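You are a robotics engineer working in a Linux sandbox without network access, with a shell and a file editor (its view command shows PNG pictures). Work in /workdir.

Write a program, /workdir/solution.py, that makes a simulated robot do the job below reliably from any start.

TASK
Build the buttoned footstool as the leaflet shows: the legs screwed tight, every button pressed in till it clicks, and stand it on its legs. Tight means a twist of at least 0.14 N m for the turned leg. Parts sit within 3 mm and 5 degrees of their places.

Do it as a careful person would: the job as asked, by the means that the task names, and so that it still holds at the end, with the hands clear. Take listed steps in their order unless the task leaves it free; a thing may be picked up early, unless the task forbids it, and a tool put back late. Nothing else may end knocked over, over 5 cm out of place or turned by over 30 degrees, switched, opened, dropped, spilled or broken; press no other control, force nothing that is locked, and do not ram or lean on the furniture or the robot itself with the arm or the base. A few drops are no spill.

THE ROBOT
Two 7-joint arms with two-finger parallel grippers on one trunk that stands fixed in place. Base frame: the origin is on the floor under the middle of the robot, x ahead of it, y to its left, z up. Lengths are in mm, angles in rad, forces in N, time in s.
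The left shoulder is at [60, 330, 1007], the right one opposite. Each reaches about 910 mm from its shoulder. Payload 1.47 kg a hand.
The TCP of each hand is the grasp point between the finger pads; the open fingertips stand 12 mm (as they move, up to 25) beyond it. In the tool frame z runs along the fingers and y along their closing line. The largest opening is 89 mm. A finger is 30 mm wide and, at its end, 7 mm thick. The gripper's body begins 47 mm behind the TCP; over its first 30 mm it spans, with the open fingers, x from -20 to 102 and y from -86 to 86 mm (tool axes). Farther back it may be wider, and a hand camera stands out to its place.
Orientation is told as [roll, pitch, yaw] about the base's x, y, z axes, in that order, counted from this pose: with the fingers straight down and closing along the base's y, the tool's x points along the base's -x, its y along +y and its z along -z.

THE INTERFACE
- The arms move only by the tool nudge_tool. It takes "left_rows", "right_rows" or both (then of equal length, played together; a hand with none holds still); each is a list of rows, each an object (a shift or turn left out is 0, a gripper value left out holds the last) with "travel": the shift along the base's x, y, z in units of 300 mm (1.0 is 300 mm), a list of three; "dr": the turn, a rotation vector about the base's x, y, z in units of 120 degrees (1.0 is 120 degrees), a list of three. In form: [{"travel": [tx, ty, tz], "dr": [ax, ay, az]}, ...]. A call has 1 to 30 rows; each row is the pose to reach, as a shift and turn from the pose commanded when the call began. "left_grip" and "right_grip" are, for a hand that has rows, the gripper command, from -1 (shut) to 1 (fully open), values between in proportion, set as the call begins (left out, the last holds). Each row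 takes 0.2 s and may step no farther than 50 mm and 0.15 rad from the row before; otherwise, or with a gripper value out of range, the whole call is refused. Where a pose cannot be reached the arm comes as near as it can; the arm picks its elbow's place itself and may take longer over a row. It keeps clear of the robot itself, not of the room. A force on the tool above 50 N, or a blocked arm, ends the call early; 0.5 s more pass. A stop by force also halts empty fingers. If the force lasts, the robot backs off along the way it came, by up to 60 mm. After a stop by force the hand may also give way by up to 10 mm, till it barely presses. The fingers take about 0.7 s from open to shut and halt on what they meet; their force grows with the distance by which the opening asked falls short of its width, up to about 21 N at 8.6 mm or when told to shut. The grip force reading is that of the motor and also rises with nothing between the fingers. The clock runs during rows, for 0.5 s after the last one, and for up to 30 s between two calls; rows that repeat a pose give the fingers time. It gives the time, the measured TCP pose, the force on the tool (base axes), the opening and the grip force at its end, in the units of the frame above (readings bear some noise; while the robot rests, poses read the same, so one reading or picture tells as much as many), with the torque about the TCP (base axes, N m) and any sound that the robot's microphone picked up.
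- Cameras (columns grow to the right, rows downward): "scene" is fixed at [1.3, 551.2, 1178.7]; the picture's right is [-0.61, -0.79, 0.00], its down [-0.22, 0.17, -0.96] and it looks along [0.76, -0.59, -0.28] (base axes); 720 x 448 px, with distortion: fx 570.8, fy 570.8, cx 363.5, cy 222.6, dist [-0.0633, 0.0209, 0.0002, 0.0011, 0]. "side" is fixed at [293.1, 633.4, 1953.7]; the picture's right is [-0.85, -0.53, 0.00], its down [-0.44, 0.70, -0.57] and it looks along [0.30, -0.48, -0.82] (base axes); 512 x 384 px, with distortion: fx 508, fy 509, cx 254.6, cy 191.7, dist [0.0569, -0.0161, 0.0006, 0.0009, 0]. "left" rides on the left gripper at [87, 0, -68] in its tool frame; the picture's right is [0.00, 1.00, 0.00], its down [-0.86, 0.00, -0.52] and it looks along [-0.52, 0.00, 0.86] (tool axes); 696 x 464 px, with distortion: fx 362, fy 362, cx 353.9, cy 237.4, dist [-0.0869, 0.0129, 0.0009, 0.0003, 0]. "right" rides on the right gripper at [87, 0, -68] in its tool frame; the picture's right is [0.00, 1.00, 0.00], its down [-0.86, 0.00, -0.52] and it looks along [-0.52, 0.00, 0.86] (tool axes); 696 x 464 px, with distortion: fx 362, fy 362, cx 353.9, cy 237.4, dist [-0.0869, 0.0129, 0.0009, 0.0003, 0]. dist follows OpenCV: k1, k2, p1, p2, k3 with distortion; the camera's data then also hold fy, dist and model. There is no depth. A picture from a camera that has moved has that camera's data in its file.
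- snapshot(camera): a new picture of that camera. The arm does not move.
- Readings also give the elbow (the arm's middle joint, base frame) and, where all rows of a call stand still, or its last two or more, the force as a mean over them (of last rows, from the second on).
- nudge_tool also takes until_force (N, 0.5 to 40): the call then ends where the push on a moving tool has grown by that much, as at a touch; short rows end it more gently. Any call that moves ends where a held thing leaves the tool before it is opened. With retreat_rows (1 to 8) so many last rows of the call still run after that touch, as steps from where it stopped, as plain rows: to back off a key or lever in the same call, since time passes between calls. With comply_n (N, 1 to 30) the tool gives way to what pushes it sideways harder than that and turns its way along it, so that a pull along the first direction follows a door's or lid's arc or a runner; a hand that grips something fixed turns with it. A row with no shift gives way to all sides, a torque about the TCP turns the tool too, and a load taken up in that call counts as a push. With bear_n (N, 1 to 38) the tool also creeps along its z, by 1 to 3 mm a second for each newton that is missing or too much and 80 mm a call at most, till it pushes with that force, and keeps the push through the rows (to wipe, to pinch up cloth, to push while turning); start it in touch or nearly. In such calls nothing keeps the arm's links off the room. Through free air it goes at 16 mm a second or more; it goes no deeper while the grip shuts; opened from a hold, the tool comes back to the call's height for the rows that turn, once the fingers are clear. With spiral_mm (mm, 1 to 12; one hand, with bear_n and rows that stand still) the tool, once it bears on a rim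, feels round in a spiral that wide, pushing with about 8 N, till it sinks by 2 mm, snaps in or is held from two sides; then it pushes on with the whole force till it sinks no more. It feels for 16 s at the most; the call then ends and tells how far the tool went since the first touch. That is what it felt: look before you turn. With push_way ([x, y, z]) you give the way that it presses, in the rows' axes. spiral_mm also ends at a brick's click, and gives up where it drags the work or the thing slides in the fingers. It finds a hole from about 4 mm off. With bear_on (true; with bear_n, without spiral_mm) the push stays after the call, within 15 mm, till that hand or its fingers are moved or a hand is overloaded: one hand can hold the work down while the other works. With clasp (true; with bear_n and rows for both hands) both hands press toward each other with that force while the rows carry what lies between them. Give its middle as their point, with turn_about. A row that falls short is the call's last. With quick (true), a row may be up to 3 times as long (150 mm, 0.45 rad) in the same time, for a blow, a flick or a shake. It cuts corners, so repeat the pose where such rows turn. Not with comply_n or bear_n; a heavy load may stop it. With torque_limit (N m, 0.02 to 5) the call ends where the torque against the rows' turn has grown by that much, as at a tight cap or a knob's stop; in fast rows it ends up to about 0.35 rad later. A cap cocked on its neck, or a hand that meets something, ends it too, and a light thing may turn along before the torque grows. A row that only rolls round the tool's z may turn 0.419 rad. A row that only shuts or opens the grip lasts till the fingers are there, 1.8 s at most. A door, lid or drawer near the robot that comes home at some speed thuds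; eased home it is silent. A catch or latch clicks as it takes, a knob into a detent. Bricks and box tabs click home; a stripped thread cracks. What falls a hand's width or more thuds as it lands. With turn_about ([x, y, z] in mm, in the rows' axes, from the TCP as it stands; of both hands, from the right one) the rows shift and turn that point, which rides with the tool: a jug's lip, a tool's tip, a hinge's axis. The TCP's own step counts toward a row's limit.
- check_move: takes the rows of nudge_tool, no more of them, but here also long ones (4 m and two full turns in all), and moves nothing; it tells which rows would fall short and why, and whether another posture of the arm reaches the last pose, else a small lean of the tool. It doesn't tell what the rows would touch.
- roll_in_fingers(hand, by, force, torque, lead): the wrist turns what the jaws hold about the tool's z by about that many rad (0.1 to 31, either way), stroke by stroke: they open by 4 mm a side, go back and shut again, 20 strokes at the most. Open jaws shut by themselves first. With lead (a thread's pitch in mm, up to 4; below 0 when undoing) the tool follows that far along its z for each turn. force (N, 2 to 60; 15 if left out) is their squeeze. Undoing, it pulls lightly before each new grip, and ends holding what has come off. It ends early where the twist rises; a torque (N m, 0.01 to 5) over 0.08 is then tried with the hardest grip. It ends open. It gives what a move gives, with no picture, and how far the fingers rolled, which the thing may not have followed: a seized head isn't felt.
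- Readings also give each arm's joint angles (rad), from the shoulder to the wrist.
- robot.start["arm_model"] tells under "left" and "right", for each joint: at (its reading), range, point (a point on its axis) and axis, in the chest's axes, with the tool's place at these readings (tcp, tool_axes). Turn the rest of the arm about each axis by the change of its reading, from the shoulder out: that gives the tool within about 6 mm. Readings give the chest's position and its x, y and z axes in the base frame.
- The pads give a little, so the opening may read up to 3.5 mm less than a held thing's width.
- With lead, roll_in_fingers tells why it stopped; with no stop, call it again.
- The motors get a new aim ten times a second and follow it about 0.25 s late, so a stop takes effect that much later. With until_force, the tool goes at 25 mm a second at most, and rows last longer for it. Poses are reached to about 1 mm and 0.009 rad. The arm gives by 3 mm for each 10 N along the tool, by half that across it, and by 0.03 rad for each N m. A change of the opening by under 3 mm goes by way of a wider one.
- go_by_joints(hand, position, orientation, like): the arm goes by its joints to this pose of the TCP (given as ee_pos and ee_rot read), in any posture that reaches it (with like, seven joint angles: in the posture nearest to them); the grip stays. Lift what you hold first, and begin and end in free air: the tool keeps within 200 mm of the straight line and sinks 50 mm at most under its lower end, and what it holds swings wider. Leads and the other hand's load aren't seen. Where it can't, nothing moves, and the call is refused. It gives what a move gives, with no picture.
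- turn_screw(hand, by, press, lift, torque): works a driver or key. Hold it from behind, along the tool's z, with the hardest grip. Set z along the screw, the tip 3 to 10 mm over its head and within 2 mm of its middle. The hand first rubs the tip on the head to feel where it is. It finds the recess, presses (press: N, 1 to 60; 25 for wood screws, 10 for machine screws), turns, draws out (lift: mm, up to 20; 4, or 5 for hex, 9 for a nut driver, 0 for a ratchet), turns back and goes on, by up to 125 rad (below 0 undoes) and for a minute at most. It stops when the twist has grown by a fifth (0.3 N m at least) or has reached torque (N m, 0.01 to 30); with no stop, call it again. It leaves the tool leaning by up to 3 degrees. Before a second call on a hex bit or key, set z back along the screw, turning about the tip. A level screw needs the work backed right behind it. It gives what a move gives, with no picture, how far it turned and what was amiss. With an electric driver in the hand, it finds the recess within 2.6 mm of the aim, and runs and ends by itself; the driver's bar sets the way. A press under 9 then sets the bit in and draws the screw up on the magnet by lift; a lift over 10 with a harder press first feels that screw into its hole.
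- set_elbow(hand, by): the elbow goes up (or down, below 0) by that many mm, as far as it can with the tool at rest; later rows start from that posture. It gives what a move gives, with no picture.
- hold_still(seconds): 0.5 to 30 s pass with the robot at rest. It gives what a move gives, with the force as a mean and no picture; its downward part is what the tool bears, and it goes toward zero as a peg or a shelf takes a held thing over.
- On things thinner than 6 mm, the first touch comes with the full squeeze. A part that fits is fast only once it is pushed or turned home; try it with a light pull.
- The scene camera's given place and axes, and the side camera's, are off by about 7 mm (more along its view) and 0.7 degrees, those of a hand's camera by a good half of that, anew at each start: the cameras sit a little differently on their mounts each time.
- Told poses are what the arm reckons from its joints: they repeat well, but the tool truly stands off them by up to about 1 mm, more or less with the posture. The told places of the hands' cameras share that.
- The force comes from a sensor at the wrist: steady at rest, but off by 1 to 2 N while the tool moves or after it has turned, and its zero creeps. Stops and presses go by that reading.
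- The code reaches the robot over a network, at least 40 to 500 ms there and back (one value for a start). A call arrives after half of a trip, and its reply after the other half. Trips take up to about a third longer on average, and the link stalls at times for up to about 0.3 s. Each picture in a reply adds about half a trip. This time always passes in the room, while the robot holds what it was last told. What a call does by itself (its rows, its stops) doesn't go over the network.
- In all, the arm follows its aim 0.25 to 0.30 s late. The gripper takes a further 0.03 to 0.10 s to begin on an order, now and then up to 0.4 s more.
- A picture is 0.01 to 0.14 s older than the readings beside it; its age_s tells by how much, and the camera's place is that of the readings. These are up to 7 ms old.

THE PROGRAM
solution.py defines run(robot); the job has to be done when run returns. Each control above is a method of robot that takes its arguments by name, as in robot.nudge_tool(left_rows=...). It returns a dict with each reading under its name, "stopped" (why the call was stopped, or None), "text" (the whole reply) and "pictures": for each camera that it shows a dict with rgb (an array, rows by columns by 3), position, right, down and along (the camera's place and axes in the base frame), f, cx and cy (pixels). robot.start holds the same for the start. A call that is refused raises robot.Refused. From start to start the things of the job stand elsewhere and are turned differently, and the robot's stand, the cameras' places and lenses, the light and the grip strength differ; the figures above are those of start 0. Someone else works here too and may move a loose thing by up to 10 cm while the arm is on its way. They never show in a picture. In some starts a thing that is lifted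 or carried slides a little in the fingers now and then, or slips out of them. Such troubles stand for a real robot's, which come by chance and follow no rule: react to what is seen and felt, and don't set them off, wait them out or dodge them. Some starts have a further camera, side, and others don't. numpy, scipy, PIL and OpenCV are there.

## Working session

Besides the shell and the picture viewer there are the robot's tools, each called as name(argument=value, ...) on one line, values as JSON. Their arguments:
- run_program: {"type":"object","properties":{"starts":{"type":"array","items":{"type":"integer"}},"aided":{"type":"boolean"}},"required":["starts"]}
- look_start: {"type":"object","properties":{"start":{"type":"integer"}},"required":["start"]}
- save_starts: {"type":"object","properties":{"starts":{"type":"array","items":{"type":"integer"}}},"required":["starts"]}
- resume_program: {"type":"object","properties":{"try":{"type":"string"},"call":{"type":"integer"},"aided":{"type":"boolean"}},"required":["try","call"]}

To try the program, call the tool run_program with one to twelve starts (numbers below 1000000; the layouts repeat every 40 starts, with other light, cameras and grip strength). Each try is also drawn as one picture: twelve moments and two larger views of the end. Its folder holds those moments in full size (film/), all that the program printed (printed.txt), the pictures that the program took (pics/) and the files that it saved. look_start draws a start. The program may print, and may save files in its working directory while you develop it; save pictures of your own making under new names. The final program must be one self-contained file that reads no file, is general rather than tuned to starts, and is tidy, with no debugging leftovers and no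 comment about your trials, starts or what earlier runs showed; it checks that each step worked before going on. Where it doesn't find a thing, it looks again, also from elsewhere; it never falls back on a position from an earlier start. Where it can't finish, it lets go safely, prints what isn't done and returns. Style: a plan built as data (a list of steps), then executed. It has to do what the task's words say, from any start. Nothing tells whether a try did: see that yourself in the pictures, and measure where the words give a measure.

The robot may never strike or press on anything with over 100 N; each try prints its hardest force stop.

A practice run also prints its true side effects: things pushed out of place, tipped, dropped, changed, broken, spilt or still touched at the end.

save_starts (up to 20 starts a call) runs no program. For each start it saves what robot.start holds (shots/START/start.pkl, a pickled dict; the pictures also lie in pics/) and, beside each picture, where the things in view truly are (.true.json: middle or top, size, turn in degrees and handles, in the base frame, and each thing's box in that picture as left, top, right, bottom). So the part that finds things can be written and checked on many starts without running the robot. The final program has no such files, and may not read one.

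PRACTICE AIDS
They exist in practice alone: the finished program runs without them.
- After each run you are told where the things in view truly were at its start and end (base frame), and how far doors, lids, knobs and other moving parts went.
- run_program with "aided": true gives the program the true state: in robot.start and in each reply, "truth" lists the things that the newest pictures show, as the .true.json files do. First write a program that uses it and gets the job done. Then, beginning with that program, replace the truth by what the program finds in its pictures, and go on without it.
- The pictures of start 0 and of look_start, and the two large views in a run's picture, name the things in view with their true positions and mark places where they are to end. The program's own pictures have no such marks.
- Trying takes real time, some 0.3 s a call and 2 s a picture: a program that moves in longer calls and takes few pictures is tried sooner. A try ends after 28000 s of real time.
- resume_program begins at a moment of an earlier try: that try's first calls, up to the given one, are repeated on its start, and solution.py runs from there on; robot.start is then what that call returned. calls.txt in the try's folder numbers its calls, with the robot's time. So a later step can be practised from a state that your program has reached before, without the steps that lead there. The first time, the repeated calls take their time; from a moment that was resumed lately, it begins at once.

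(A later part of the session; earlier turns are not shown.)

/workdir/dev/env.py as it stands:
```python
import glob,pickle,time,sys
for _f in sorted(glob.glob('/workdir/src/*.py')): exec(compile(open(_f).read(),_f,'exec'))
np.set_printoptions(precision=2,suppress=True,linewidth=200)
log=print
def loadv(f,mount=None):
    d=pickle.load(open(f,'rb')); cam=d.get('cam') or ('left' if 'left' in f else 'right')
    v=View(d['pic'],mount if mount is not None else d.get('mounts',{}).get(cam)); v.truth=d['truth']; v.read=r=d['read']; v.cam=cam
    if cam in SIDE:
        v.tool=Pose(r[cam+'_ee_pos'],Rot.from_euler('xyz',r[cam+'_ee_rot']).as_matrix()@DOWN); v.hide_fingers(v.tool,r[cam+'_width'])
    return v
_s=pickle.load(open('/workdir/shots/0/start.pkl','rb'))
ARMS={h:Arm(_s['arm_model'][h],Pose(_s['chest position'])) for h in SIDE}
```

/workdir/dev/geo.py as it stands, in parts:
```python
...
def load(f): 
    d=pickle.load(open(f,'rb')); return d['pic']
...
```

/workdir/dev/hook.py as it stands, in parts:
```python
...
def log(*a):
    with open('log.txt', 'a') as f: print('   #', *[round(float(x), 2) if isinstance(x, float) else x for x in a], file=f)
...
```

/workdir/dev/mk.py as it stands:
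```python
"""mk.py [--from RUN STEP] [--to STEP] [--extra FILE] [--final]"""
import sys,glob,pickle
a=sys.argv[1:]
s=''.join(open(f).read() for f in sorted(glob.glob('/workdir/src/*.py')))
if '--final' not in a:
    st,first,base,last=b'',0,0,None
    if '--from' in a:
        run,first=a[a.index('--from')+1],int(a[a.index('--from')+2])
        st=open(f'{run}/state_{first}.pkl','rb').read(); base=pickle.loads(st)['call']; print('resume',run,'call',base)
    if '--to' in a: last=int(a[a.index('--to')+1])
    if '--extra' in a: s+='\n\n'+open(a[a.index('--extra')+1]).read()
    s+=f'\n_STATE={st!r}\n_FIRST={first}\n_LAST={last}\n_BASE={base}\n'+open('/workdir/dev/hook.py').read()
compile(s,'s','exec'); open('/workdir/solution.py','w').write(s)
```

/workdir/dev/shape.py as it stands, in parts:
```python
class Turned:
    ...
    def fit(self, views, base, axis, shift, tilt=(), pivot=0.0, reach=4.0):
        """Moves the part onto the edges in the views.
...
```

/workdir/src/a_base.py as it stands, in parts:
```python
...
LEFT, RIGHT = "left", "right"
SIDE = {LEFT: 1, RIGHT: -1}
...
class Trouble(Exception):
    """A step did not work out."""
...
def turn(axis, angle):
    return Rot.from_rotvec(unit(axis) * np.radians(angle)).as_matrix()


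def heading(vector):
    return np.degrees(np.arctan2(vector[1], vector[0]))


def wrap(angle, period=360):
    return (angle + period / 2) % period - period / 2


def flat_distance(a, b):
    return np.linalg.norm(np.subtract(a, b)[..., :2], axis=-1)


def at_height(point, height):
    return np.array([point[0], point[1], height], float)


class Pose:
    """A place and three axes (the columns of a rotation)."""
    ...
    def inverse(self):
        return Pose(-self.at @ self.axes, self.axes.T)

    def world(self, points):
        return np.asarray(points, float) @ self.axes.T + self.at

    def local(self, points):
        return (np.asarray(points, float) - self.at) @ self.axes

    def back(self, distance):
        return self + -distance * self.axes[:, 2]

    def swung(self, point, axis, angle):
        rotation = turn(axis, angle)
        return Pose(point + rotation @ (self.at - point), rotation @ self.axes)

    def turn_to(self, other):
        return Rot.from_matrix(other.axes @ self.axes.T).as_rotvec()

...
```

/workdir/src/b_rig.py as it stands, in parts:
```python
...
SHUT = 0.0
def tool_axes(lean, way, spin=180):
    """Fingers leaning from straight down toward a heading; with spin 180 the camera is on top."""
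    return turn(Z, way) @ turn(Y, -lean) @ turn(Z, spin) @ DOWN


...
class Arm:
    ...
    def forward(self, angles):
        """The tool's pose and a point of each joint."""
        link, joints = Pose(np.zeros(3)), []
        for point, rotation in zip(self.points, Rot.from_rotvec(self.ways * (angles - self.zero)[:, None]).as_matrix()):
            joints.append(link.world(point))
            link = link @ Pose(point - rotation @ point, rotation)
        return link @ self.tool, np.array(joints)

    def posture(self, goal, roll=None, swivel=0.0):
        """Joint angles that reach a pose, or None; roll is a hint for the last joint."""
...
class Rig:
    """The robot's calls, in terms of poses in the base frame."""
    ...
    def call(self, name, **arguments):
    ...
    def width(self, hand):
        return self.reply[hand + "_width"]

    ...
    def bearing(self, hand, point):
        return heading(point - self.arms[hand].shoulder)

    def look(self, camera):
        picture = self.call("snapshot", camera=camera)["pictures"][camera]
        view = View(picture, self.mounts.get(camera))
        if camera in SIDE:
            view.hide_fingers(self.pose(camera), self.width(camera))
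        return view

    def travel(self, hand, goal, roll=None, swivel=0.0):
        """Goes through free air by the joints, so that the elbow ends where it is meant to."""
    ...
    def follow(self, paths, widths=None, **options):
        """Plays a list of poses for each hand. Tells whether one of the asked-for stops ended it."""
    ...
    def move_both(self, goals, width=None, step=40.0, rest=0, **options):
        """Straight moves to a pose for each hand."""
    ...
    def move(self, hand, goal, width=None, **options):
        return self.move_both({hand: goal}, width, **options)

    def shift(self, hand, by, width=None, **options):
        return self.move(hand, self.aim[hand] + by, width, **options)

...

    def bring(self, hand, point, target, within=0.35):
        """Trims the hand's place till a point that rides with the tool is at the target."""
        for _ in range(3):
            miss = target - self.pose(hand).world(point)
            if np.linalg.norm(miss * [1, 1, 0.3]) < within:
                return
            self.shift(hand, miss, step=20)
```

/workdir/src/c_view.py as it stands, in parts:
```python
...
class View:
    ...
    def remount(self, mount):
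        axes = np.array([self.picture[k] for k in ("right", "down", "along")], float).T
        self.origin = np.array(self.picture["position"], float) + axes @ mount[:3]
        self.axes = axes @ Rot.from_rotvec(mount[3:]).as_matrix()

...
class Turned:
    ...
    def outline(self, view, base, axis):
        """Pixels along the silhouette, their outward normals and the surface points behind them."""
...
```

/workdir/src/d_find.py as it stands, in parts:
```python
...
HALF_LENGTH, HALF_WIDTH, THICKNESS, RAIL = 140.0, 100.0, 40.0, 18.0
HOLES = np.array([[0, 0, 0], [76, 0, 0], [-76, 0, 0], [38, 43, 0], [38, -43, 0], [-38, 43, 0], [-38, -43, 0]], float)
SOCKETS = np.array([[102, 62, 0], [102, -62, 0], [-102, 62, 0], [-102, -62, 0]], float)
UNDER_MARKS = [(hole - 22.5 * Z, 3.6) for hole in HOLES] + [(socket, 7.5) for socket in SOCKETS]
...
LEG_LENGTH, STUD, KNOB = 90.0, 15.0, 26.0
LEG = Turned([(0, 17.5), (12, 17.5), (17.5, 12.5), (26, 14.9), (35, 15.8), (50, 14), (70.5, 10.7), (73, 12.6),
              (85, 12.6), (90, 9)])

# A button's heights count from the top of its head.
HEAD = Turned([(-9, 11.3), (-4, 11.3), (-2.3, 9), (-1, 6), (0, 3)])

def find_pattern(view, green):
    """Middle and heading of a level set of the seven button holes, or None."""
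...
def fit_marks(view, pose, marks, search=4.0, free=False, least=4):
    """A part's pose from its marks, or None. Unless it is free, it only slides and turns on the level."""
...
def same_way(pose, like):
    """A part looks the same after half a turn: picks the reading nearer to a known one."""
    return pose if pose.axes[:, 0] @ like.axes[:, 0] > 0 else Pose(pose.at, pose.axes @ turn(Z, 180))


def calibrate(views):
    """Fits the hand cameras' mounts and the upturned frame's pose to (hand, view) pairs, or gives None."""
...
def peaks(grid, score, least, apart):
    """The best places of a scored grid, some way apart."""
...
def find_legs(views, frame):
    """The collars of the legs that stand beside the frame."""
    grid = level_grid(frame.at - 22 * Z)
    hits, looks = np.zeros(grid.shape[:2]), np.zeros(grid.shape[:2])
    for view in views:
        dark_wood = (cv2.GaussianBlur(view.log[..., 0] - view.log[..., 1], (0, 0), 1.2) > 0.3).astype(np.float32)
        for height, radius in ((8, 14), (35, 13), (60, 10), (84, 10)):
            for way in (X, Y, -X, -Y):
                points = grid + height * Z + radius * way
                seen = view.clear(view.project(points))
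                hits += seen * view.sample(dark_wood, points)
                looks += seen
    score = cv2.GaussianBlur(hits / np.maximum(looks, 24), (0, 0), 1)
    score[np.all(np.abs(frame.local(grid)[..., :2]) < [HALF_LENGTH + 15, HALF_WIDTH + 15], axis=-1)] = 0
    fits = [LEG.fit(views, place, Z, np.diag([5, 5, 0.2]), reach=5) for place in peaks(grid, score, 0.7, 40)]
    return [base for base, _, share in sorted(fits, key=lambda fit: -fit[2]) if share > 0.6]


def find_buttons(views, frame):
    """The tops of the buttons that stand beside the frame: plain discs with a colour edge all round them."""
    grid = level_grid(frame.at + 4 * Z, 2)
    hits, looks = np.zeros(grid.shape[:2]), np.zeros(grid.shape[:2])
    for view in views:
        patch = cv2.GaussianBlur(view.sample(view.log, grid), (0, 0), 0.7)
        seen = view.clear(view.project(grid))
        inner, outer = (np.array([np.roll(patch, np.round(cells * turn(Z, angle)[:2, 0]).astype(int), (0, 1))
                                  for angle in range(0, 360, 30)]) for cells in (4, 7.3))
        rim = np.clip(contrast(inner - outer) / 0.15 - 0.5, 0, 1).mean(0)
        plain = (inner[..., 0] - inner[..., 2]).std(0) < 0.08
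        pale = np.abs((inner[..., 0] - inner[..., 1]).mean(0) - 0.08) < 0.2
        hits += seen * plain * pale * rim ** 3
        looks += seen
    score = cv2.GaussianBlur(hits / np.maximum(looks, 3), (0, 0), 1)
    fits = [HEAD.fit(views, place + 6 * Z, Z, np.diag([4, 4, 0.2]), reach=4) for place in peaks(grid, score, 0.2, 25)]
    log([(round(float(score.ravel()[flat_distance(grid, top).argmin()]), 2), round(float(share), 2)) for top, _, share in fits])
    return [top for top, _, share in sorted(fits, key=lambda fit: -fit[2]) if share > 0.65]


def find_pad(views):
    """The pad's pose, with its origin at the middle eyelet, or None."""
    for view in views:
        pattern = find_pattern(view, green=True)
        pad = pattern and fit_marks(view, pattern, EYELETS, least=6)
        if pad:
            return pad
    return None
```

```bash
cd /workdir && python3 - <<'EOF'
s=open('src/d_find.py').read()
a=s.index("    fits = [HEAD.fit"); b=s.index('def find_pad')
s=s[:a]+'''    fits = [HEAD.fit(views, place + 6 * Z, Z, np.diag([4, 4, 0.2])) for place in peaks(grid, score, 0.28, 25)]
    return [top for top, _, share in fits if share > 0.62][:len(HOLES)]


'''+s[b:]
s=s.replace("if share > 0.6]\n\n\ndef find_buttons","if share > 0.6][:len(SOCKETS)]\n\n\ndef find_buttons")
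open('src/d_find.py','w').write(s)
EOF
cat >> dev/env.py <<'EOF'
def track(hand,q,path):
    A=ARMS[hand]; out=[]
    for g in path:
        for _ in range(12):
            t,j=A.forward(q); e=np.r_[g.at-t.at,200*t.turn_to(g)]
            if np.linalg.norm(e)<0.2: break
            J=np.array([ (lambda u: np.r_[u.at-t.at,200*t.turn_to(u)]/1e-4)(A.forward(q+1e-4*np.eye(7)[i])[0]) for i in range(7)]).T
            d=J.T@np.linalg.solve(J@J.T+25*np.eye(6),e); q=q+d*min(1,0.2/np.abs(d).max())
        out.append((q,j,np.linalg.norm(e)))
    return out
EOF
cat > dev/t7.py <<'EOF'
exec(open('dev/env.py').read())
for x0,y0 in ((752,-35),(723,35)):
  for hand in SIDE:
    s=SIDE[hand]
    up=Pose([x0-35,y0-20,809],turn(Z,90))
    def at(th,cy):
        ax=up.axes@turn(X,-th); c=np.array([x0-30,y0+cy,769+(20*np.cos(np.radians(th))+100*np.sin(np.radians(th)) if th<=90 else 110)])
        return Pose(c+20*ax[:,2],ax)
    for name,grip,ths,cy in (('g1 s180',Pose([s*102,-62,76],tool_axes(35,90+s*90,180)),np.linspace(0,90,13),-20),('g1 s0',Pose([s*102,-62,76],tool_axes(35,90+s*90,0)),np.linspace(0,90,13),-20),
        ('g2',Pose([s*137,0,-20],turn(X,90)@tool_axes(45,90+s*90,0)),np.linspace(90,180,13),-55)):
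        path=[at(t,cy)@grip for t in ths]
        q=ARMS[hand].posture(path[0])
        if q is None: print(hand,name,'unreach',path[0].at,path[0].axes[:,2]); continue
        r=track(hand,q,path)
        print(x0,y0,hand,name,path[0].axes[:,2],path[-1].axes[:,2])
        for k in (0,6,12): print('    ',r[k][0],'elb',r[k][1][3].round(),'wr',r[k][1][5].round(),round(r[k][2],1))
EOF
python3 dev/t7.py
```

```text
left g1 s180 unreach [784.  47. 885.] [-0.   -0.57 -0.82]
left g1 s0 unreach [784.  47. 885.] [-0.   -0.57 -0.82]
752 -35 left g2 [-0.   -0.71 -0.71] [ 0.71 -0.71 -0.  ]
     [0.2  0.9  0.   1.16 0.89 1.09 1.34] elb [ 316.  277. 1149.] wr [ 648.  209. 1056.] 0.0
     [0.08 0.67 0.31 1.66 1.64 0.42 0.02] elb [ 279.  297. 1206.] wr [ 559.  168. 1039.] 0.0
     [ 0.02  0.74  0.27  1.82  2.46  0.98 -1.36] elb [ 295.  310. 1188.] wr [536. 210. 953.] 0.0
right g1 s180 unreach [ 784. -157.  885.] [ 0.    0.57 -0.82]
right g1 s0 unreach [ 784. -157.  885.] [ 0.    0.57 -0.82]
752 -35 right g2 [ 0.    0.71 -0.71] [0.71 0.71 0.  ]
     [-0.08  0.86 -0.    1.2   0.82  1.28  1.16] elb [ 315. -351. 1159.] wr [ 652. -380. 1065.] 0.0
     [-0.22  0.58  0.23  1.78  1.45  0.71  0.02] elb [ 261. -363. 1224.] wr [ 560. -348. 1040.] 0.1
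     [-0.39  0.71  0.33  1.9   2.07  1.09 -1.22] elb [ 278. -402. 1196.] wr [ 529. -383.  950.] 0.0
723 35 left g1 s180 [-0.   -0.57 -0.82] [ 0.82 -0.57 -0.  ]
     [ 0.12  0.99  0.    0.89  0.64  1.25 -1.66] elb [ 332.  296. 1122.] wr [ 679.  253. 1091.] 0.0
     [ 0.03  0.27  0.3   1.98  1.5   0.32 -2.89] elb [ 186.  310. 1276.] wr [ 483.  198. 1125.] 0.0
     [ 0.03  0.24  0.22  2.45  2.73  1.13 -4.58] elb [ 178.  316. 1280.] wr [ 389.  250. 1006.] 0.1
723 35 left g1 s0 [-0.   -0.57 -0.82] [ 0.82 -0.57 -0.  ]
     [ 0.12  0.99 -0.    0.89  0.64  1.25  1.49] elb [ 332.  296. 1122.] wr [ 679.  253. 1091.] 0.0
     [0.03 0.27 0.3  1.98 1.5  0.32 0.25] elb [ 186.  310. 1276.] wr [ 483.  198. 1125.] 0.0
     [ 0.03  0.24  0.22  2.45  2.73  1.13 -1.44] elb [ 178.  316. 1280.] wr [ 389.  250. 1006.] 0.1
723 35 left g2 [-0.   -0.71 -0.71] [ 0.71 -0.71 -0.  ]
     [ 0.1   0.74 -0.    1.41  0.91  1.1   1.19] elb [ 296.  306. 1187.] wr [ 622.  272. 1063.] 0.0
     [-0.01  0.53  0.24  1.86  1.68  0.56 -0.06] elb [ 252.  319. 1234.] wr [ 535.  238. 1044.] 0.0
     [-0.08  0.64  0.23  2.01  2.36  1.1  -1.32] elb [ 276.  336. 1212.] wr [505. 278. 953.] 0.0
723 35 right g1 s180 [ 0.    0.57 -0.82] [ 0.82  0.57 -0.  ]
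     [ 0.17  1.02  0.    0.84  0.64  1.23 -1.61] elb [ 334. -284. 1115.] wr [ 679. -226. 1089.] 0.0
     [ 0.07  0.3   0.33  1.94  1.5   0.25 -2.87] elb [ 193. -303. 1272.] wr [ 482. -169. 1124.] 0.0
     [ 0.12  0.26  0.2   2.42  2.81  1.11 -4.61] elb [ 182. -305. 1277.] wr [ 390. -222. 1007.] 0.1
723 35 right g1 s0 [ 0.    0.57 -0.82] [ 0.82  0.57 -0.  ]
     [ 0.17  1.02 -0.    0.84  0.64  1.23  1.53] elb [ 334. -284. 1115.] wr [ 679. -226. 1089.] 0.0
     [0.07 0.3  0.33 1.94 1.5  0.25 0.28] elb [ 193. -303. 1272.] wr [ 482. -169. 1124.] 0.0
     [ 0.12  0.26  0.2   2.42  2.81  1.11 -1.47] elb [ 182. -305. 1277.] wr [ 390. -222. 1007.] 0.1
723 35 right g2 [ 0.    0.71 -0.71] [0.71 0.71 0.  ]
     [ 0.04  0.73 -0.    1.42  0.89  1.15  1.15] elb [ 295. -322. 1189.] wr [ 623. -310. 1065.] 0.0
     [-0.08  0.51  0.23  1.89  1.62  0.62 -0.06] elb [ 248. -334. 1238.] wr [ 535. -278. 1044.] 0.0
     [-0.19  0.63  0.24  2.03  2.27  1.13 -1.3 ] elb [ 273. -357. 1213.] wr [ 504. -317.  952.] 0.0
```

```bash
cd /workdir && cat > dev/t7.py <<'EOF'
exec(open('dev/env.py').read())
for lean,way in ((35,60),(45,60),(45,70),(50,65),(55,70),(45,50)):
 print('lean,way',lean,way)
 for x0,y0 in ((757,-10),(720,10)):
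  for hand in SIDE:
    s=SIDE[hand]
    up=Pose([x0-35,y0,809],turn(Z,90))
    def at(th,cy):
        ax=up.axes@turn(X,-th); c=np.array([x0-38+25*np.sin(np.radians(2*th)),y0+cy,769+(20*np.cos(np.radians(th))+100*np.sin(np.radians(th)) if th<=90 else 110)])
        return Pose(c+20*ax[:,2],ax)
    grip=Pose([s*102,-62,76],tool_axes(lean,-90-s*way,0)).back(6)
    path=[at(t,0)@grip for t in np.linspace(0,90,19)]
    q=ARMS[hand].posture(path[0]);q2=ARMS[hand].posture(path[0].back(50)+30*Z)
    if q is None: print('  ',x0,hand,'unreach'); continue
    r=track(hand,q,path); Q=np.array([x[0] for x in r])
    print('  ',x0,hand,'q4 %.2f'%q[3],q2 is not None and round(q2[3],2),'min q6 %.2f'%np.abs(Q[:,5]).min(),'end',Q[-1],path[-1].axes[:,2],r[-1][1][5].round())
EOF
python3 dev/t7.py
```

```text
lean,way 35 60
   757 left q4 1.22 1.28 min q6 0.05 end [ 0.13  0.5   0.17  2.37  2.86  1.58 -1.13] [ 0.82 -0.5   0.29] [397. 229. 931.]
   757 right q4 1.25 1.29 min q6 0.02 end [ 0.01  0.5   0.23  2.39  2.79  1.58 -1.14] [0.82 0.5  0.29] [ 398. -250.  931.]
   720 left q4 1.48 1.51 min q6 0.11 end [ 0.1   0.43  0.16  2.52  2.83  1.66 -1.14] [ 0.82 -0.5   0.29] [361. 249. 931.]
   720 right q4 1.46 1.5 min q6 0.06 end [ 0.2   0.44  0.12  2.5   2.9   1.65 -1.13] [0.82 0.5  0.29] [ 360. -229.  931.]
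lean,way 45 60
   757 left q4 1.34 1.43 min q6 0.32 end [-0.    0.59  0.19  2.3   2.58  1.65 -1.14] [ 0.71 -0.61  0.35] [422. 262. 913.]
   757 right q4 1.35 1.44 min q6 0.36 end [-0.06  0.58  0.2   2.31  2.53  1.66 -1.13] [0.71 0.61 0.35] [ 421. -281.  913.]
   720 left q4 1.55 1.63 min q6 0.39 end [ 0.04  0.52  0.11  2.45  2.57  1.75 -1.13] [ 0.71 -0.61  0.35] [384. 281. 913.]
   720 right q4 1.54 1.62 min q6 0.35 end [ 0.1   0.52  0.1   2.43  2.63  1.74 -1.13] [0.71 0.61 0.35] [ 385. -262.  913.]
lean,way 45 70
   757 left q4 1.18 1.25 min q6 0.41 end [-0.08  0.51  0.25  2.31  2.52  1.47 -1.22] [ 0.71 -0.66  0.24] [426. 267. 943.]
   757 right q4 1.20 1.25 min q6 0.45 end [-0.13  0.5   0.25  2.32  2.47  1.48 -1.21] [0.71 0.66 0.24] [ 425. -286.  943.]
   720 left q4 1.43 1.48 min q6 0.49 end [-0.04  0.42  0.17  2.46  2.51  1.56 -1.22] [ 0.71 -0.66  0.24] [389. 287. 943.]
   720 right q4 1.42 1.47 min q6 0.45 end [ 0.02  0.43  0.17  2.45  2.56  1.55 -1.23] [0.71 0.66 0.24] [ 389. -267.  943.]
lean,way 50 65
   757 left q4 1.30 1.4 min q6 0.50 end [-0.06  0.59  0.2   2.26  2.43  1.6  -1.16] [ 0.64 -0.69  0.32] [437. 279. 921.]
   757 right q4 1.32 1.41 min q6 0.54 end [-0.11  0.58  0.2   2.27  2.38  1.61 -1.15] [0.64 0.69 0.32] [ 437. -299.  920.]
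   720 left q4 1.53 1.6 min q6 0.56 end [-0.02  0.51  0.11  2.4   2.41  1.7  -1.16] [ 0.64 -0.69  0.32] [400. 300. 921.]
   720 right q4 1.51 1.6 min q6 0.53 end [ 0.04  0.52  0.11  2.39  2.47  1.69 -1.17] [0.64 0.69 0.32] [ 401. -280.  921.]
lean,way 55 70
   757 left q4 1.25 1.34 min q6 0.67 end [-0.09  0.58  0.19  2.21  2.29  1.54 -1.16] [ 0.57 -0.77  0.28] [453. 294. 932.]
   757 right q4 1.26 1.34 min q6 0.71 end [-0.14  0.58  0.19  2.22  2.24  1.55 -1.15] [0.57 0.77 0.28] [ 453. -314.  932.]
   720 left q4 1.48 1.55 min q6 0.73 end [-0.07  0.5   0.12  2.36  2.27  1.63 -1.18] [ 0.57 -0.77  0.28] [417. 315. 932.]
   720 right q4 1.47 1.55 min q6 0.69 end [-0.02  0.51  0.12  2.35  2.32  1.62 -1.19] [0.57 0.77 0.28] [ 418. -295.  932.]
lean,way 45 50
   757 left q4 1.44 1.56 min q6 0.18 end [ 0.14  0.67  0.09  2.28  2.7   1.84 -1.  ] [ 0.71 -0.54  0.45] [415. 248. 884.]
   757 right q4 1.46 1.58 min q6 0.23 end [ 0.07  0.66  0.11  2.3   2.64  1.85 -1.  ] [0.71 0.54 0.45] [ 415. -268.  884.]
   720 left q4 1.64 1.75 min q6 0.27 end [ 0.18  0.61  0.02  2.42  2.69  1.95 -0.99] [ 0.71 -0.54  0.45] [378. 267. 884.]
   720 right q4 1.62 1.73 min q6 0.23 end [ 0.26  0.62 -0.    2.41  2.76  1.94 -0.99] [0.71 0.54 0.45] [ 378. -247.  884.]
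```

```bash
cd /workdir && cat >> dev/env.py <<'EOF'
def crop(v,pts,zoom=4,pad=15,size=None,gain=1.0):
    pts=np.reshape(pts,(-1,2)); c=(pts.min(0)+pts.max(0))/2; r=size or int((pts.max(0)-pts.min(0)).max()/2+pad)
    M=np.array([[zoom,0,zoom*(r-c[0])],[0,zoom,zoom*(r-c[1])]],float)
    im=cv2.warpAffine(np.clip(v.rgb[...,::-1]*gain,0,255).astype(np.uint8),M,(2*r*zoom,2*r*zoom),flags=cv2.INTER_CUBIC)
    for p in pts: cv2.circle(im,tuple(np.round(M@np.r_[p,1]).astype(int)),1,(0,255,255),-1)
    return im
EOF
cat > dev/t8.py <<'EOF'
exec(open('dev/env.py').read())
ims=[]
for f in ('runs/008_start0/v066.pkl','runs/008_start1/v081.pkl','runs/008_start5/v087.pkl'):
    v=loadv(f); st=pickle.load(open(f[:-8]+'state_3.pkl','rb')); fr=Pose(*st['job']['frame'][1:])
    b=fr.world(SOCKETS[st['job']['filled'][-1]])
    ims.append(crop(v,LEG.outline(v,b,Z)[0],4,size=65,gain=1.5))
ims2=[]
for f,k in (('runs/008_start1/v011.pkl',1),('runs/008_start1/v003.pkl',1),('runs/008_start0/v007.pkl',1)):
    v=loadv(f); st=pickle.load(open(f[:-8]+'state_1.pkl','rb'))
    ims2.append(crop(v,LEG.outline(v,st['job']['legs'][k],Z)[0],4,size=65,gain=1.5))
cv2.imwrite('my/m1.png',np.vstack([np.hstack(ims),np.hstack(ims2)]))
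EOF
python3 dev/t8.py
```

```text
(no output)
```

View /workdir/my/m1.png

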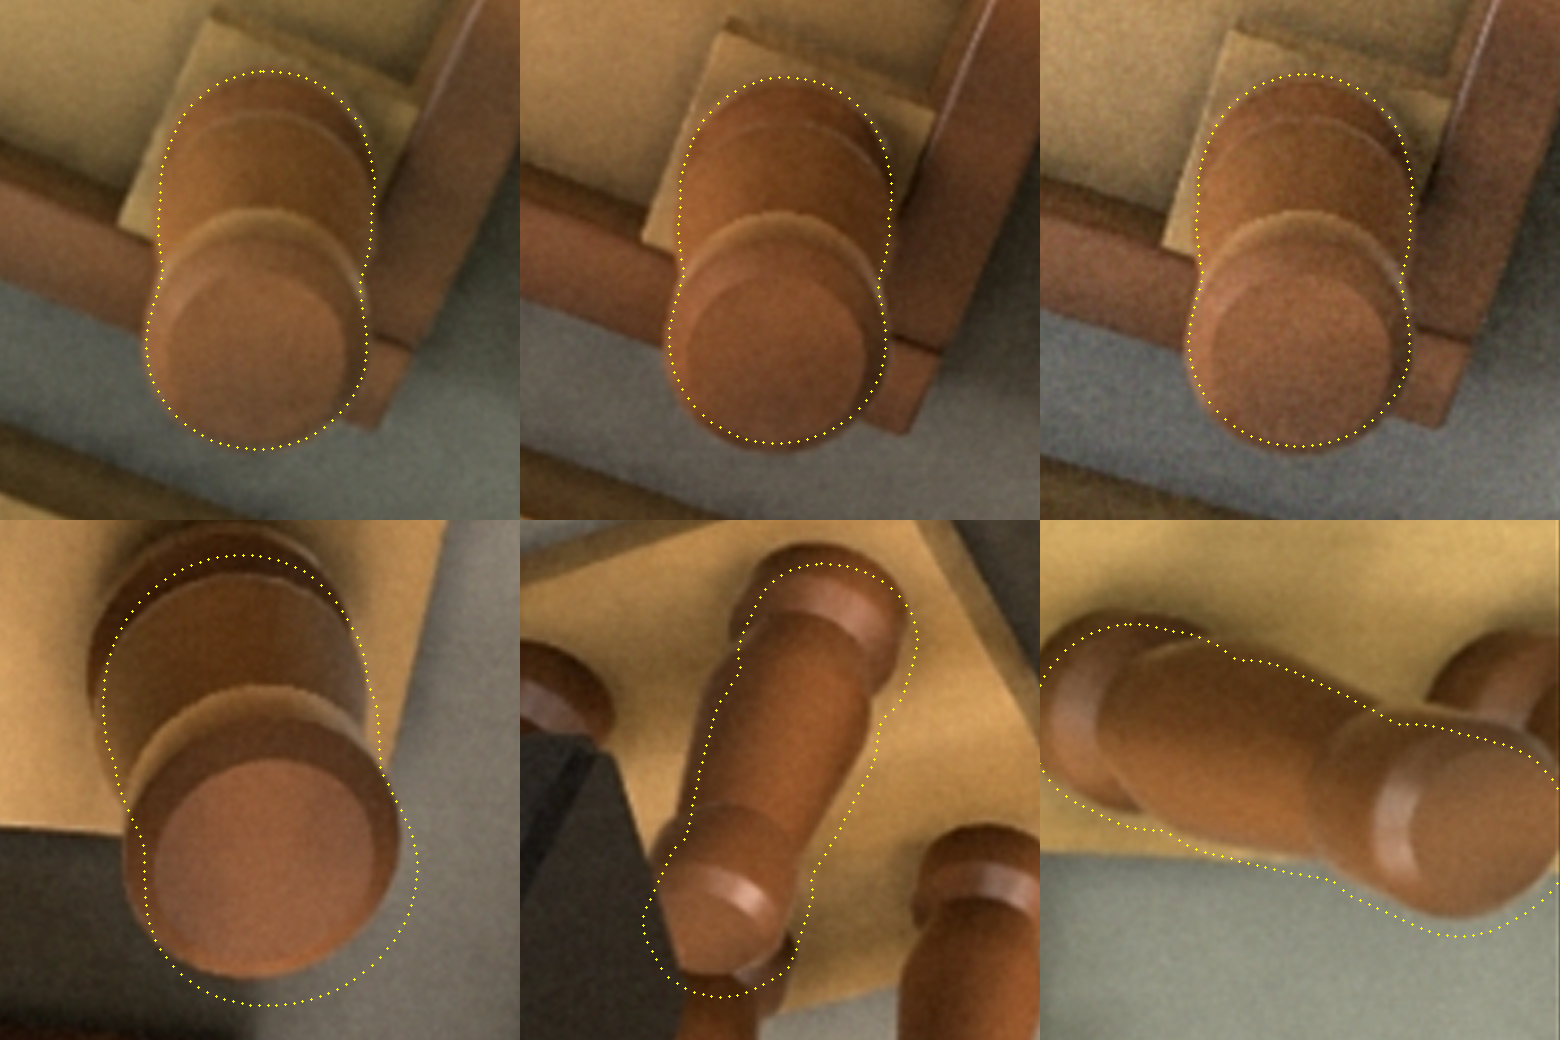

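```bash
cd /workdir && python3 - <<'EOF'
s=open('src/d_find.py').read()
s=s.replace("(70.5, 10.7), (73, 12.6),\n              (85, 12.6), (90, 9)])","(70.5, 10.7), (74, 13),\n              (86, 13), (90, 10)])")
s=s.replace("\n# A button's heights",'''FRAME_CORNERS = np.array([[x, y, z] for x in (HALF_LENGTH, -HALF_LENGTH) for y in (HALF_WIDTH, -HALF_WIDTH)
                          for z in (0, -THICKNESS)])
STOOL_CORNERS = np.vstack([FRAME_CORNERS] + [SOCKETS + [0, y, z] for y, z in ((13, 86), (-13, 86), (10, 90), (-10, 90))])

# A button's heights''')
open('src/d_find.py','w').write(s)
s=open('src/b_rig.py').read()
a=s.index("    def bring(")
s=s[:a].rstrip()+"\n\n\n"
open('src/b_rig.py','w').write(s)
EOF
cat > src/e_job.py <<'EOF'
# ---------------------------------------------------------------- the job

TIGHT = 0.25
PITCH = 1.25
OTHER = {LEFT: RIGHT, RIGHT: LEFT}


def search_pattern(spacing, rings):
    """Level offsets in growing rings about a spot."""
    yield np.zeros(3)
    for ring in range(1, rings + 1):
        for angle in np.linspace(0, 360, 6 * ring, endpoint=False):
            yield turn(Z, angle) @ X * spacing * ring


class Job:
    """What is known of the parts, and the steps that put them together."""

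    def __init__(self, robot):
        self.rig = Rig(robot)
        self.frame = None
        self.pad = None
        self.board = None
        self.room = None
        self.legs = []
        self.buttons = []
        self.filled = []

    # ---- looking

    def park(self, hand):
        rest = Pose([470, SIDE[hand] * 270, 1020], tool_axes(0, 0, SIDE[hand] * 150))
        if np.linalg.norm(self.rig.aim[hand].at - rest.at) > 5:
            self.rig.travel(hand, rest)

    def survey(self):
        """Finds the parts, the free room between them, and how the hand cameras sit."""
        rig = self.rig
        self.park(LEFT)
        sightings = []
        for hand in (RIGHT, LEFT):
            side = SIDE[hand]
            for x, y, z, lean, way, spin in ((600, 90, 970, 0, 0, 20), (660, 0, 960, 12, -30, 120),
                                             (650, 30, 960, 25, -15, 195), (680, 210, 990, 25, 0, 180),
                                             (700, 160, 960, 15, -20, 290)):
                rig.travel(hand, Pose([x, side * y, z], tool_axes(lean, side * way, side * spin)))
                sightings.append((hand, rig.look(hand)))
            self.park(hand)
        result = calibrate(sightings)
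        if result is None:
            raise Trouble("the frame was not found")
        self.frame, rig.mounts = result
        for hand, view in sightings:
            view.remount(rig.mounts[hand])
        views = [view for _, view in sightings]
        self.legs, self.buttons = find_legs(views, self.frame), find_buttons(views, self.frame)
        self.pad = find_pad(views)
        if len(self.legs) < len(SOCKETS) or len(self.buttons) < len(HOLES) or self.pad is None:
            raise Trouble("not all parts were found")
        self.buttons.sort(key=lambda button: button[1])
        self.board = Pose(at_height(np.mean(self.buttons, axis=0), self.frame.at[2] - THICKNESS),
                          turn(Z, heading(self.buttons[-1] - self.buttons[0]) - 90))
        self.room = (24, self.board.local(self.legs)[:, 1].max() + 33, self.board.local(self.pad.at)[1] - 89)

    def settled(self, pose, corners, lift):
        """The nearest pose that keeps the corners in the free room, the lowest of them just above the board."""
        near, right, left = self.room
        low, high = self.board.local(pose.world(corners)).min(0), self.board.local(pose.world(corners)).max(0)
        return pose + self.board.axes @ [max(near - low[0], 0), max(right - low[1], 0) + min(left - high[1], 0),
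                                         lift - low[2]]

    def viewpoints(self, hand, point):
        """Pictures of a place, each from somewhere else."""
        way = self.rig.bearing(hand, point)
        for lean, swing, distance in ((30, 0, 175), (35, 20, 230), (20, -20, 230)):
            axes = tool_axes(lean, way + SIDE[hand] * swing)
            self.rig.travel(hand, Pose(point - axes @ [-35, 0, distance], axes))
            yield self.rig.look(hand)

    def track_frame(self, view):
        """Updates the upturned frame's pose from a picture; tells whether it shows there."""
        pose = fit_marks(view, self.frame, UNDER_MARKS, search=6)
        if pose is None:
            pattern = find_pattern(view, green=False)
            if pattern is not None:
                guess = Pose(at_height(pattern.at, self.frame.at[2]), same_way(pattern, self.frame).axes)
                pose = fit_marks(view, guess, UNDER_MARKS, search=6)
        if pose:
            log('frame', pose.at, 'moved', pose.at - self.frame.at, np.degrees(self.frame.turn_to(pose)))
        self.frame = pose or self.frame
        return pose is not None

    def find_frame(self, hand):
        if not any(self.track_frame(view) for view in self.viewpoints(hand, self.frame.at)):
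            raise Trouble("the frame was not found")

    # ---- legs

    def socket_for(self, hand):
        free = [index for index in range(4) if index not in self.filled]
        return min(free, key=lambda index: flat_distance(self.frame.world(SOCKETS[index]), self.rig.arms[hand].shoulder))

    def pick_leg(self):
        """Draws the next leg from the rack; gives its collar and axis in the tool's axes."""
        rig = self.rig
        self.legs.sort(key=lambda leg: self.board.local(leg) @ [-0.3, -1, 0])
        base = self.legs[0]
        axes = tool_axes(15, rig.bearing(RIGHT, base))
        rig.travel(RIGHT, Pose(base + 165 * Z, axes).back(6))
        rig.move(RIGHT, Pose(base + 120 * Z, axes).back(6), 50, rest=1)
        base, _, share = LEG.fit([rig.look(RIGHT)], base, Z, np.diag([3, 3, 0.3]))
        if share < 0.5:
            raise Trouble("the leg is not where it was")
        rig.move(RIGHT, Pose(base + 75 * Z, axes).back(6), step=20)
        rig.grip(RIGHT, SHUT)
        if abs(rig.width(RIGHT) - KNOB) > 4:
            raise Trouble("the fingers missed the leg")
        tool = rig.pose(RIGHT)
        rig.shift(RIGHT, 18 * Z, step=6)
        rig.shift(RIGHT, 45 * Z, step=20)
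        self.legs.pop(0)
        return tool.local(base), Z @ tool.axes

    def set_leg(self, hand):
        """Stands a leg in the free socket nearest to a hand."""
        rig = self.rig
        self.park(LEFT)
        base, axis = self.pick_leg()
        index = self.socket_for(hand)
        socket = self.frame.world(SOCKETS[index])
        axes = tool_axes(15, rig.bearing(RIGHT, socket))
        rig.move(RIGHT, Pose(socket + (STUD + 30) * Z - axes @ base, axes), step=25, rest=1)
        view, tool = rig.look(RIGHT), rig.pose(RIGHT)
        if not self.track_frame(view):
            raise Trouble("the frame is not where it was")
        socket = self.frame.world(SOCKETS[index])
        closing = tool.axes[:, 1]
        seen, seen_axis, share = LEG.fit([view], tool.world(base), tool.axes @ axis, 3 * np.eye(3), [0.05 * closing], pivot=75)
        tip = tool.local(seen - STUD * seen_axis)
        log('in hand', tip - (base - STUD * axis), seen_axis, share)
        for offset in search_pattern(1.2, 2):
            rig.move(RIGHT, Pose(socket + offset + 4 * Z - axes @ tip, axes), step=15)
            rig.shift(RIGHT, -13 * Z, step=3, until_force=3)
            depth = socket[2] - rig.pose(RIGHT).world(tip)[2]
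            log('peck', offset, rig.pose(RIGHT).world(tip) - socket)
            if depth > 5.5:
                break
            rig.shift(RIGHT, (depth + 4) * Z)
        else:
            raise Trouble("the stud did not find its socket")
        rig.grip(RIGHT, 46)
        rig.shift(RIGHT, 50 * Z, step=25)
        self.filled.append(index)

    def screw_leg(self, hand):
        """Spins the last leg down with long, light strokes, then tightens it."""
        rig = self.rig
        self.park(OTHER[hand])
        socket = self.frame.world(SOCKETS[self.filled[-1]])
        way = rig.bearing(hand, socket)
        rig.travel(hand, Pose(socket + 135 * Z, tool_axes(8, way)))
        view = rig.look(hand)
        self.track_frame(view)
        base, axis, share = LEG.fit([view], self.frame.world(SOCKETS[self.filled[-1]]) + 5 * Z, Z,
                                    np.diag([0.5, 0.5, 1]), [0.03 * X, 0.03 * Y])
        log('standing', self.frame.local(base), axis, share)
        if share < 0.5:
            raise Trouble("the leg does not stand in its socket")
        middle = Pose(at_height(base, socket[2] + 84), tool_axes(0, way))
        rig.move(hand, middle, 42, step=20)
        spare = np.degrees(rig.reply[hand + "_joint angles"][6])
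        stroke = [middle.swung(middle.at, Z, angle + spare) for angle in np.linspace(160, -160, 15)]
        rig.follow({hand: [middle.swung(middle.at, Z, angle) for angle in np.linspace(0, 160 + spare, 10)[1:]]})
        for count in range(4):
            if count:
                rig.follow({hand: stroke[-2::-1]})
            rig.grip(hand, KNOB - 4, rest=1)
            rig.follow({hand: stroke[1:]})
            rig.grip(hand, 38, rest=0)
        rig.follow({hand: stroke[-2:4:-1]})
        reply = rig.call("roll_in_fingers", hand=hand, by=12, force=15, torque=TIGHT, lead=PITCH)
        rig.aim[hand] = rig.pose(hand)
        rig.shift(hand, 0 * Z, 50)
        rig.move(hand, Pose(socket + 135 * Z, turn(turn(Z, way) @ Y, -8) @ rig.aim[hand].axes), step=25)
        if "torque asked" not in (reply["stopped"] or ""):
            raise Trouble("the leg did not come tight")
        rig.travel(hand, Pose(socket + 140 * Z, tool_axes(8, way)))
        view = rig.look(hand)
        self.track_frame(view)
        base, axis, share = LEG.fit([view], self.frame.world(SOCKETS[self.filled[-1]]), Z, np.diag([0.5, 0.5, 5]))
        log('seated', self.frame.local(base), share)

    def turn_frame(self):
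        """Slides the frame a quarter round by its left rail, so that other sockets come within reach."""
        rig = self.rig
        self.park(RIGHT)
        self.find_frame(LEFT)
        rails = [self.frame.world(way * (half - RAIL / 2))
                 for way, half in ((X, HALF_LENGTH), (-X, HALF_LENGTH), (Y, HALF_WIDTH), (-Y, HALF_WIDTH))]
        rail = max(rails, key=lambda point: point[1])
        pinch = self.frame.inverse() @ Pose(rail - 15 * Z, tool_axes(12, heading(rail - self.frame.at) - 90)).back(24)
        rig.travel(LEFT, self.frame @ pinch + [-30, 0, 130])
        rig.move(LEFT, self.frame @ pinch + 35 * Z, 34)
        rig.move(LEFT, self.frame @ pinch, step=15)
        rig.grip(LEFT, SHUT)
        if abs(rig.width(LEFT) - RAIL) > 4:
            raise Trouble("the fingers missed the rail")
        corners = np.vstack([FRAME_CORNERS, pinch.world([[x, y, 0] for x in (20, -20) for y in (34, -34)])])
        angle = 90 + wrap(heading(self.board.axes[:, 0]) - heading(self.frame.axes[:, 0]), 90)
        turned = self.frame.swung(self.frame.at, Z, angle)
        goal = self.settled(Pose([self.board.at[0], 5, 0], turned.axes), corners, 0)
        path = [self.settled(self.frame.swung(self.frame.at, Z, share * angle) + share ** 3 * (goal.at - self.frame.at),
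                             corners, 1.5) for share in np.linspace(0, 1, 30)]
        rig.follow({LEFT: [pose @ pinch for pose in path]})
        rig.move(LEFT, goal @ pinch)
        rig.grip(LEFT, 32)
        self.frame = goal
        rig.shift(LEFT, 30 * Z)
        rig.move(LEFT, Pose(rig.aim[LEFT].at + [-40, 15, 100], rig.aim[LEFT].axes))
        self.find_frame(LEFT)

    # ---- turning the stool over

    def tumble(self, grips, angle, aside):
        """Both hands roll the stool toward the robot, close above the board."""
        middle = self.frame.world([0, 0, -THICKNESS / 2])
        slide = self.board.axes @ [-60, aside, 0]
        shares = np.linspace(0, 1, 29)
        path = [self.settled(self.frame.swung(middle, self.frame.axes[:, 0], -angle * share) + share * slide, STOOL_CORNERS, 4)
                for share in shares]
        path.append(self.settled(path[-1], STOOL_CORNERS, 0))
        self.rig.follow({hand: [pose @ grip for pose in path] for hand, grip in grips.items()})
        self.frame = path[-1]

    def tip_on_side(self):
        """Takes the two far legs and lays the stool on its long side."""
        rig = self.rig
        self.park(LEFT)
        self.frame = same_way(self.frame, Pose(Z, turn(Z, 90)))
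        grips = {hand: Pose(SOCKETS[0] * [side, -1, 0] + 76 * Z, tool_axes(50, -90 - side * 70, 0)).back(6)
                 for hand, side in SIDE.items()}
        for hand in (RIGHT, LEFT):
            rig.travel(hand, (self.frame @ grips[hand]).back(60) + 70 * Z)
        rig.move_both({hand: (self.frame @ grip).back(55) for hand, grip in grips.items()}, 55)
        rig.move_both({hand: self.frame @ grip for hand, grip in grips.items()}, step=15)
        rig.grip(SIDE, SHUT)
        if any(abs(rig.width(hand) - KNOB) > 5 for hand in SIDE):
            raise Trouble("the fingers missed a leg")
        self.tumble(grips, 90, 0)

    def stand_up(self):
        """One hand after the other changes over to a short rail; then they set the stool on its legs."""
        rig = self.rig
        grips = {hand: Pose([side * (HALF_LENGTH - 3), 0, -THICKNESS / 2], turn(X, 90) @ tool_axes(45, 90 + side * 90, 0))
                 for hand, side in SIDE.items()}
        for hand, grip in grips.items():
            rig.grip(hand, 55)
            rig.move(hand, rig.aim[hand].back(60), step=20)
            self.track_frame(rig.look(hand))
            rig.shift(hand, 90 * Z, 62)
            rig.travel(hand, (self.frame @ grip).back(70) + 90 * Z)
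            rig.move(hand, (self.frame @ grip).back(60))
            rig.look(hand)
            rig.move(hand, self.frame @ grip, step=15)
            rig.grip(hand, SHUT)
            if abs(rig.width(hand) - THICKNESS) > 5:
                raise Trouble("the fingers missed the rail")
        self.tumble(grips, 90, self.room[2] - 225 - self.board.local(self.frame.at)[1])
        rig.look('scene')
        rig.grip(SIDE, 50)
        rig.move_both({hand: rig.aim[hand].back(45) for hand in SIDE}, step=15)
        rig.move_both({hand: rig.aim[hand] + 120 * Z for hand in SIDE})
        rig.look('scene')


EOF
cat > src/f_plan.py <<'EOF'
PLAN = [
    ("find the parts", Job.survey, ()),
    ("set the first leg in", Job.set_leg, (RIGHT,)),
    ("screw the first leg tight", Job.screw_leg, (RIGHT,)),
    ("slide the frame a quarter round", Job.turn_frame, ()),
    ("set the second leg in", Job.set_leg, (RIGHT,)),
    ("screw the second leg tight", Job.screw_leg, (RIGHT,)),
    ("slide the frame a quarter round again", Job.turn_frame, ()),
    ("set the third leg in", Job.set_leg, (LEFT,)),
    ("screw the third leg tight", Job.screw_leg, (LEFT,)),
    ("set the fourth leg in", Job.set_leg, (RIGHT,)),
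    ("screw the fourth leg tight", Job.screw_leg, (RIGHT,)),
    ("lay the stool on its side", Job.tip_on_side, ()),
    ("stand the stool on its legs", Job.stand_up, ()),
]


def run(robot):
    job = Job(robot)
    for name, step, arguments in PLAN:
        step(job, *arguments)
EOF
python3 dev/mk.py --to 11
```

```text
(no output)
```

run_program(starts=[0,15], aided=true)

```text
start 0: the program ran to its end; ended at 486 s after 225 calls; force stops 0; side effects: none; picture: runs/009_start0/film.png
truly, at the start (base frame, mm): footstool frame middle [742.0, 25.0, 789.0], turned -91.0 degrees; stool pad middle [755.0, 285.0, 799.0], turned -1.0 degrees; turned leg middle [658.0, -259.0, 824.0], turned -91.0 degrees; turned leg middle [659.0, -184.0, 824.0], turned -91.0 degrees; turned leg middle [743.0, -260.0, 824.0], turned -91.0 degrees; turned leg middle [744.0, -185.0, 824.0], turned -91.0 degrees; covered button middle [582.0, 194.0, 794.0], turned -91.0 degrees; covered button middle [581.0, 138.0, 794.0], turned -91.0 degrees; covered button middle [581.0, 82.0, 794.0], turned -91.0 degrees; covered button middle [580.0, 26.0, 794.0], turned -91.0 degrees; covered button middle [579.0, -30.0, 794.0], turned -91.0 degrees; covered button middle [578.0, -86.0, 794.0], turned -91.0 degrees; covered button middle [578.0, -142.0, 794.0], turned -91.0 degrees
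truly, at the end (base frame, mm): footstool frame middle [729.0, 1.0, 789.0], turned 89.0 degrees; stool pad middle [755.0, 285.0, 799.0], turned -1.0 degrees; turned leg middle [666.0, -100.0, 847.0], turned -93.0 degrees; turned leg middle [790.0, -101.0, 847.0], turned 10.0 degrees; turned leg middle [668.0, 104.0, 847.0], turned -62.0 degrees; turned leg middle [792.0, 102.0, 847.0], turned 102.0 degrees; covered button middle [582.0, 194.0, 794.0], turned -91.0 degrees; covered button middle [581.0, 138.0, 794.0], turned -91.0 degrees; covered button middle [581.0, 82.0, 794.0], turned -91.0 degrees; covered button middle [580.0, 26.0, 794.0], turned -91.0 degrees; covered button middle [579.0, -30.0, 794.0], turned -91.0 degrees; covered button middle [579.0, -86.0, 794.0], turned -91.0 degrees; covered button middle [578.0, -142.0, 794.0], turned -91.0 degrees; grey job board middle [722.0, 25.0, 779.0], turned -91.0 degrees

start 15: the program ran to its end; ended at 503 s after 207 calls; force stops 0; side effects: none; picture: runs/009_start15/film.png
truly, at the start (base frame, mm): footstool frame middle [746.0, -34.0, 789.0], turned -93.0 degrees; stool pad middle [770.0, 225.0, 799.0], turned -3.0 degrees; turned leg middle [651.0, -314.0, 824.0], turned -93.0 degrees; turned leg middle [655.0, -239.0, 824.0], turned -93.0 degrees; turned leg middle [736.0, -319.0, 824.0], turned -93.0 degrees; turned leg middle [740.0, -244.0, 824.0], turned -93.0 degrees; covered button middle [594.0, 142.0, 794.0], turned -93.0 degrees; covered button middle [591.0, 86.0, 794.0], turned -93.0 degrees; covered button middle [588.0, 30.0, 794.0], turned -93.0 degrees; covered button middle [585.0, -26.0, 794.0], turned -93.0 degrees; covered button middle [582.0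, -82.0, 794.0], turned -93.0 degrees; covered button middle [579.0, -138.0, 794.0], turned -93.0 degrees; covered button middle [576.0, -194.0, 794.0], turned -93.0 degrees; grey job board middle [726.0, -33.0, 779.0], turned -93.0 degrees
truly, at the end (base frame, mm): footstool frame middle [734.0, -3.0, 789.0], turned 86.0 degrees; stool pad middle [770.0, 225.0, 799.0], turned -3.0 degrees; turned leg middle [665.0, -100.0, 847.0], turned -74.0 degrees; turned leg middle [789.0, -109.0, 847.0], turned 11.0 degrees; turned leg middle [680.0, 103.0, 847.0], turned -60.0 degrees; turned leg middle [803.0, 94.0, 847.0], turned 96.0 degrees; covered button middle [594.0, 142.0, 794.0], turned -93.0 degrees; covered button middle [591.0, 86.0, 794.0], turned -93.0 degrees; covered button middle [588.0, 30.0, 794.0], turned -93.0 degrees; covered button middle [585.0, -26.0, 794.0], turned -93.0 degrees; covered button middle [582.0, -82.0, 794.0], turned -93.0 degrees; covered button middle [579.0, -138.0, 794.0], turned -93.0 degrees; covered button middle [576.0, -194.0, 794.0], turned -93.0 degrees; grey job board middle [726.0, -33.0, 779.0], turned -93.0 degrees; leaflet middle [1071.0, 67.0, 893.0], turned -102.0 degrees
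```

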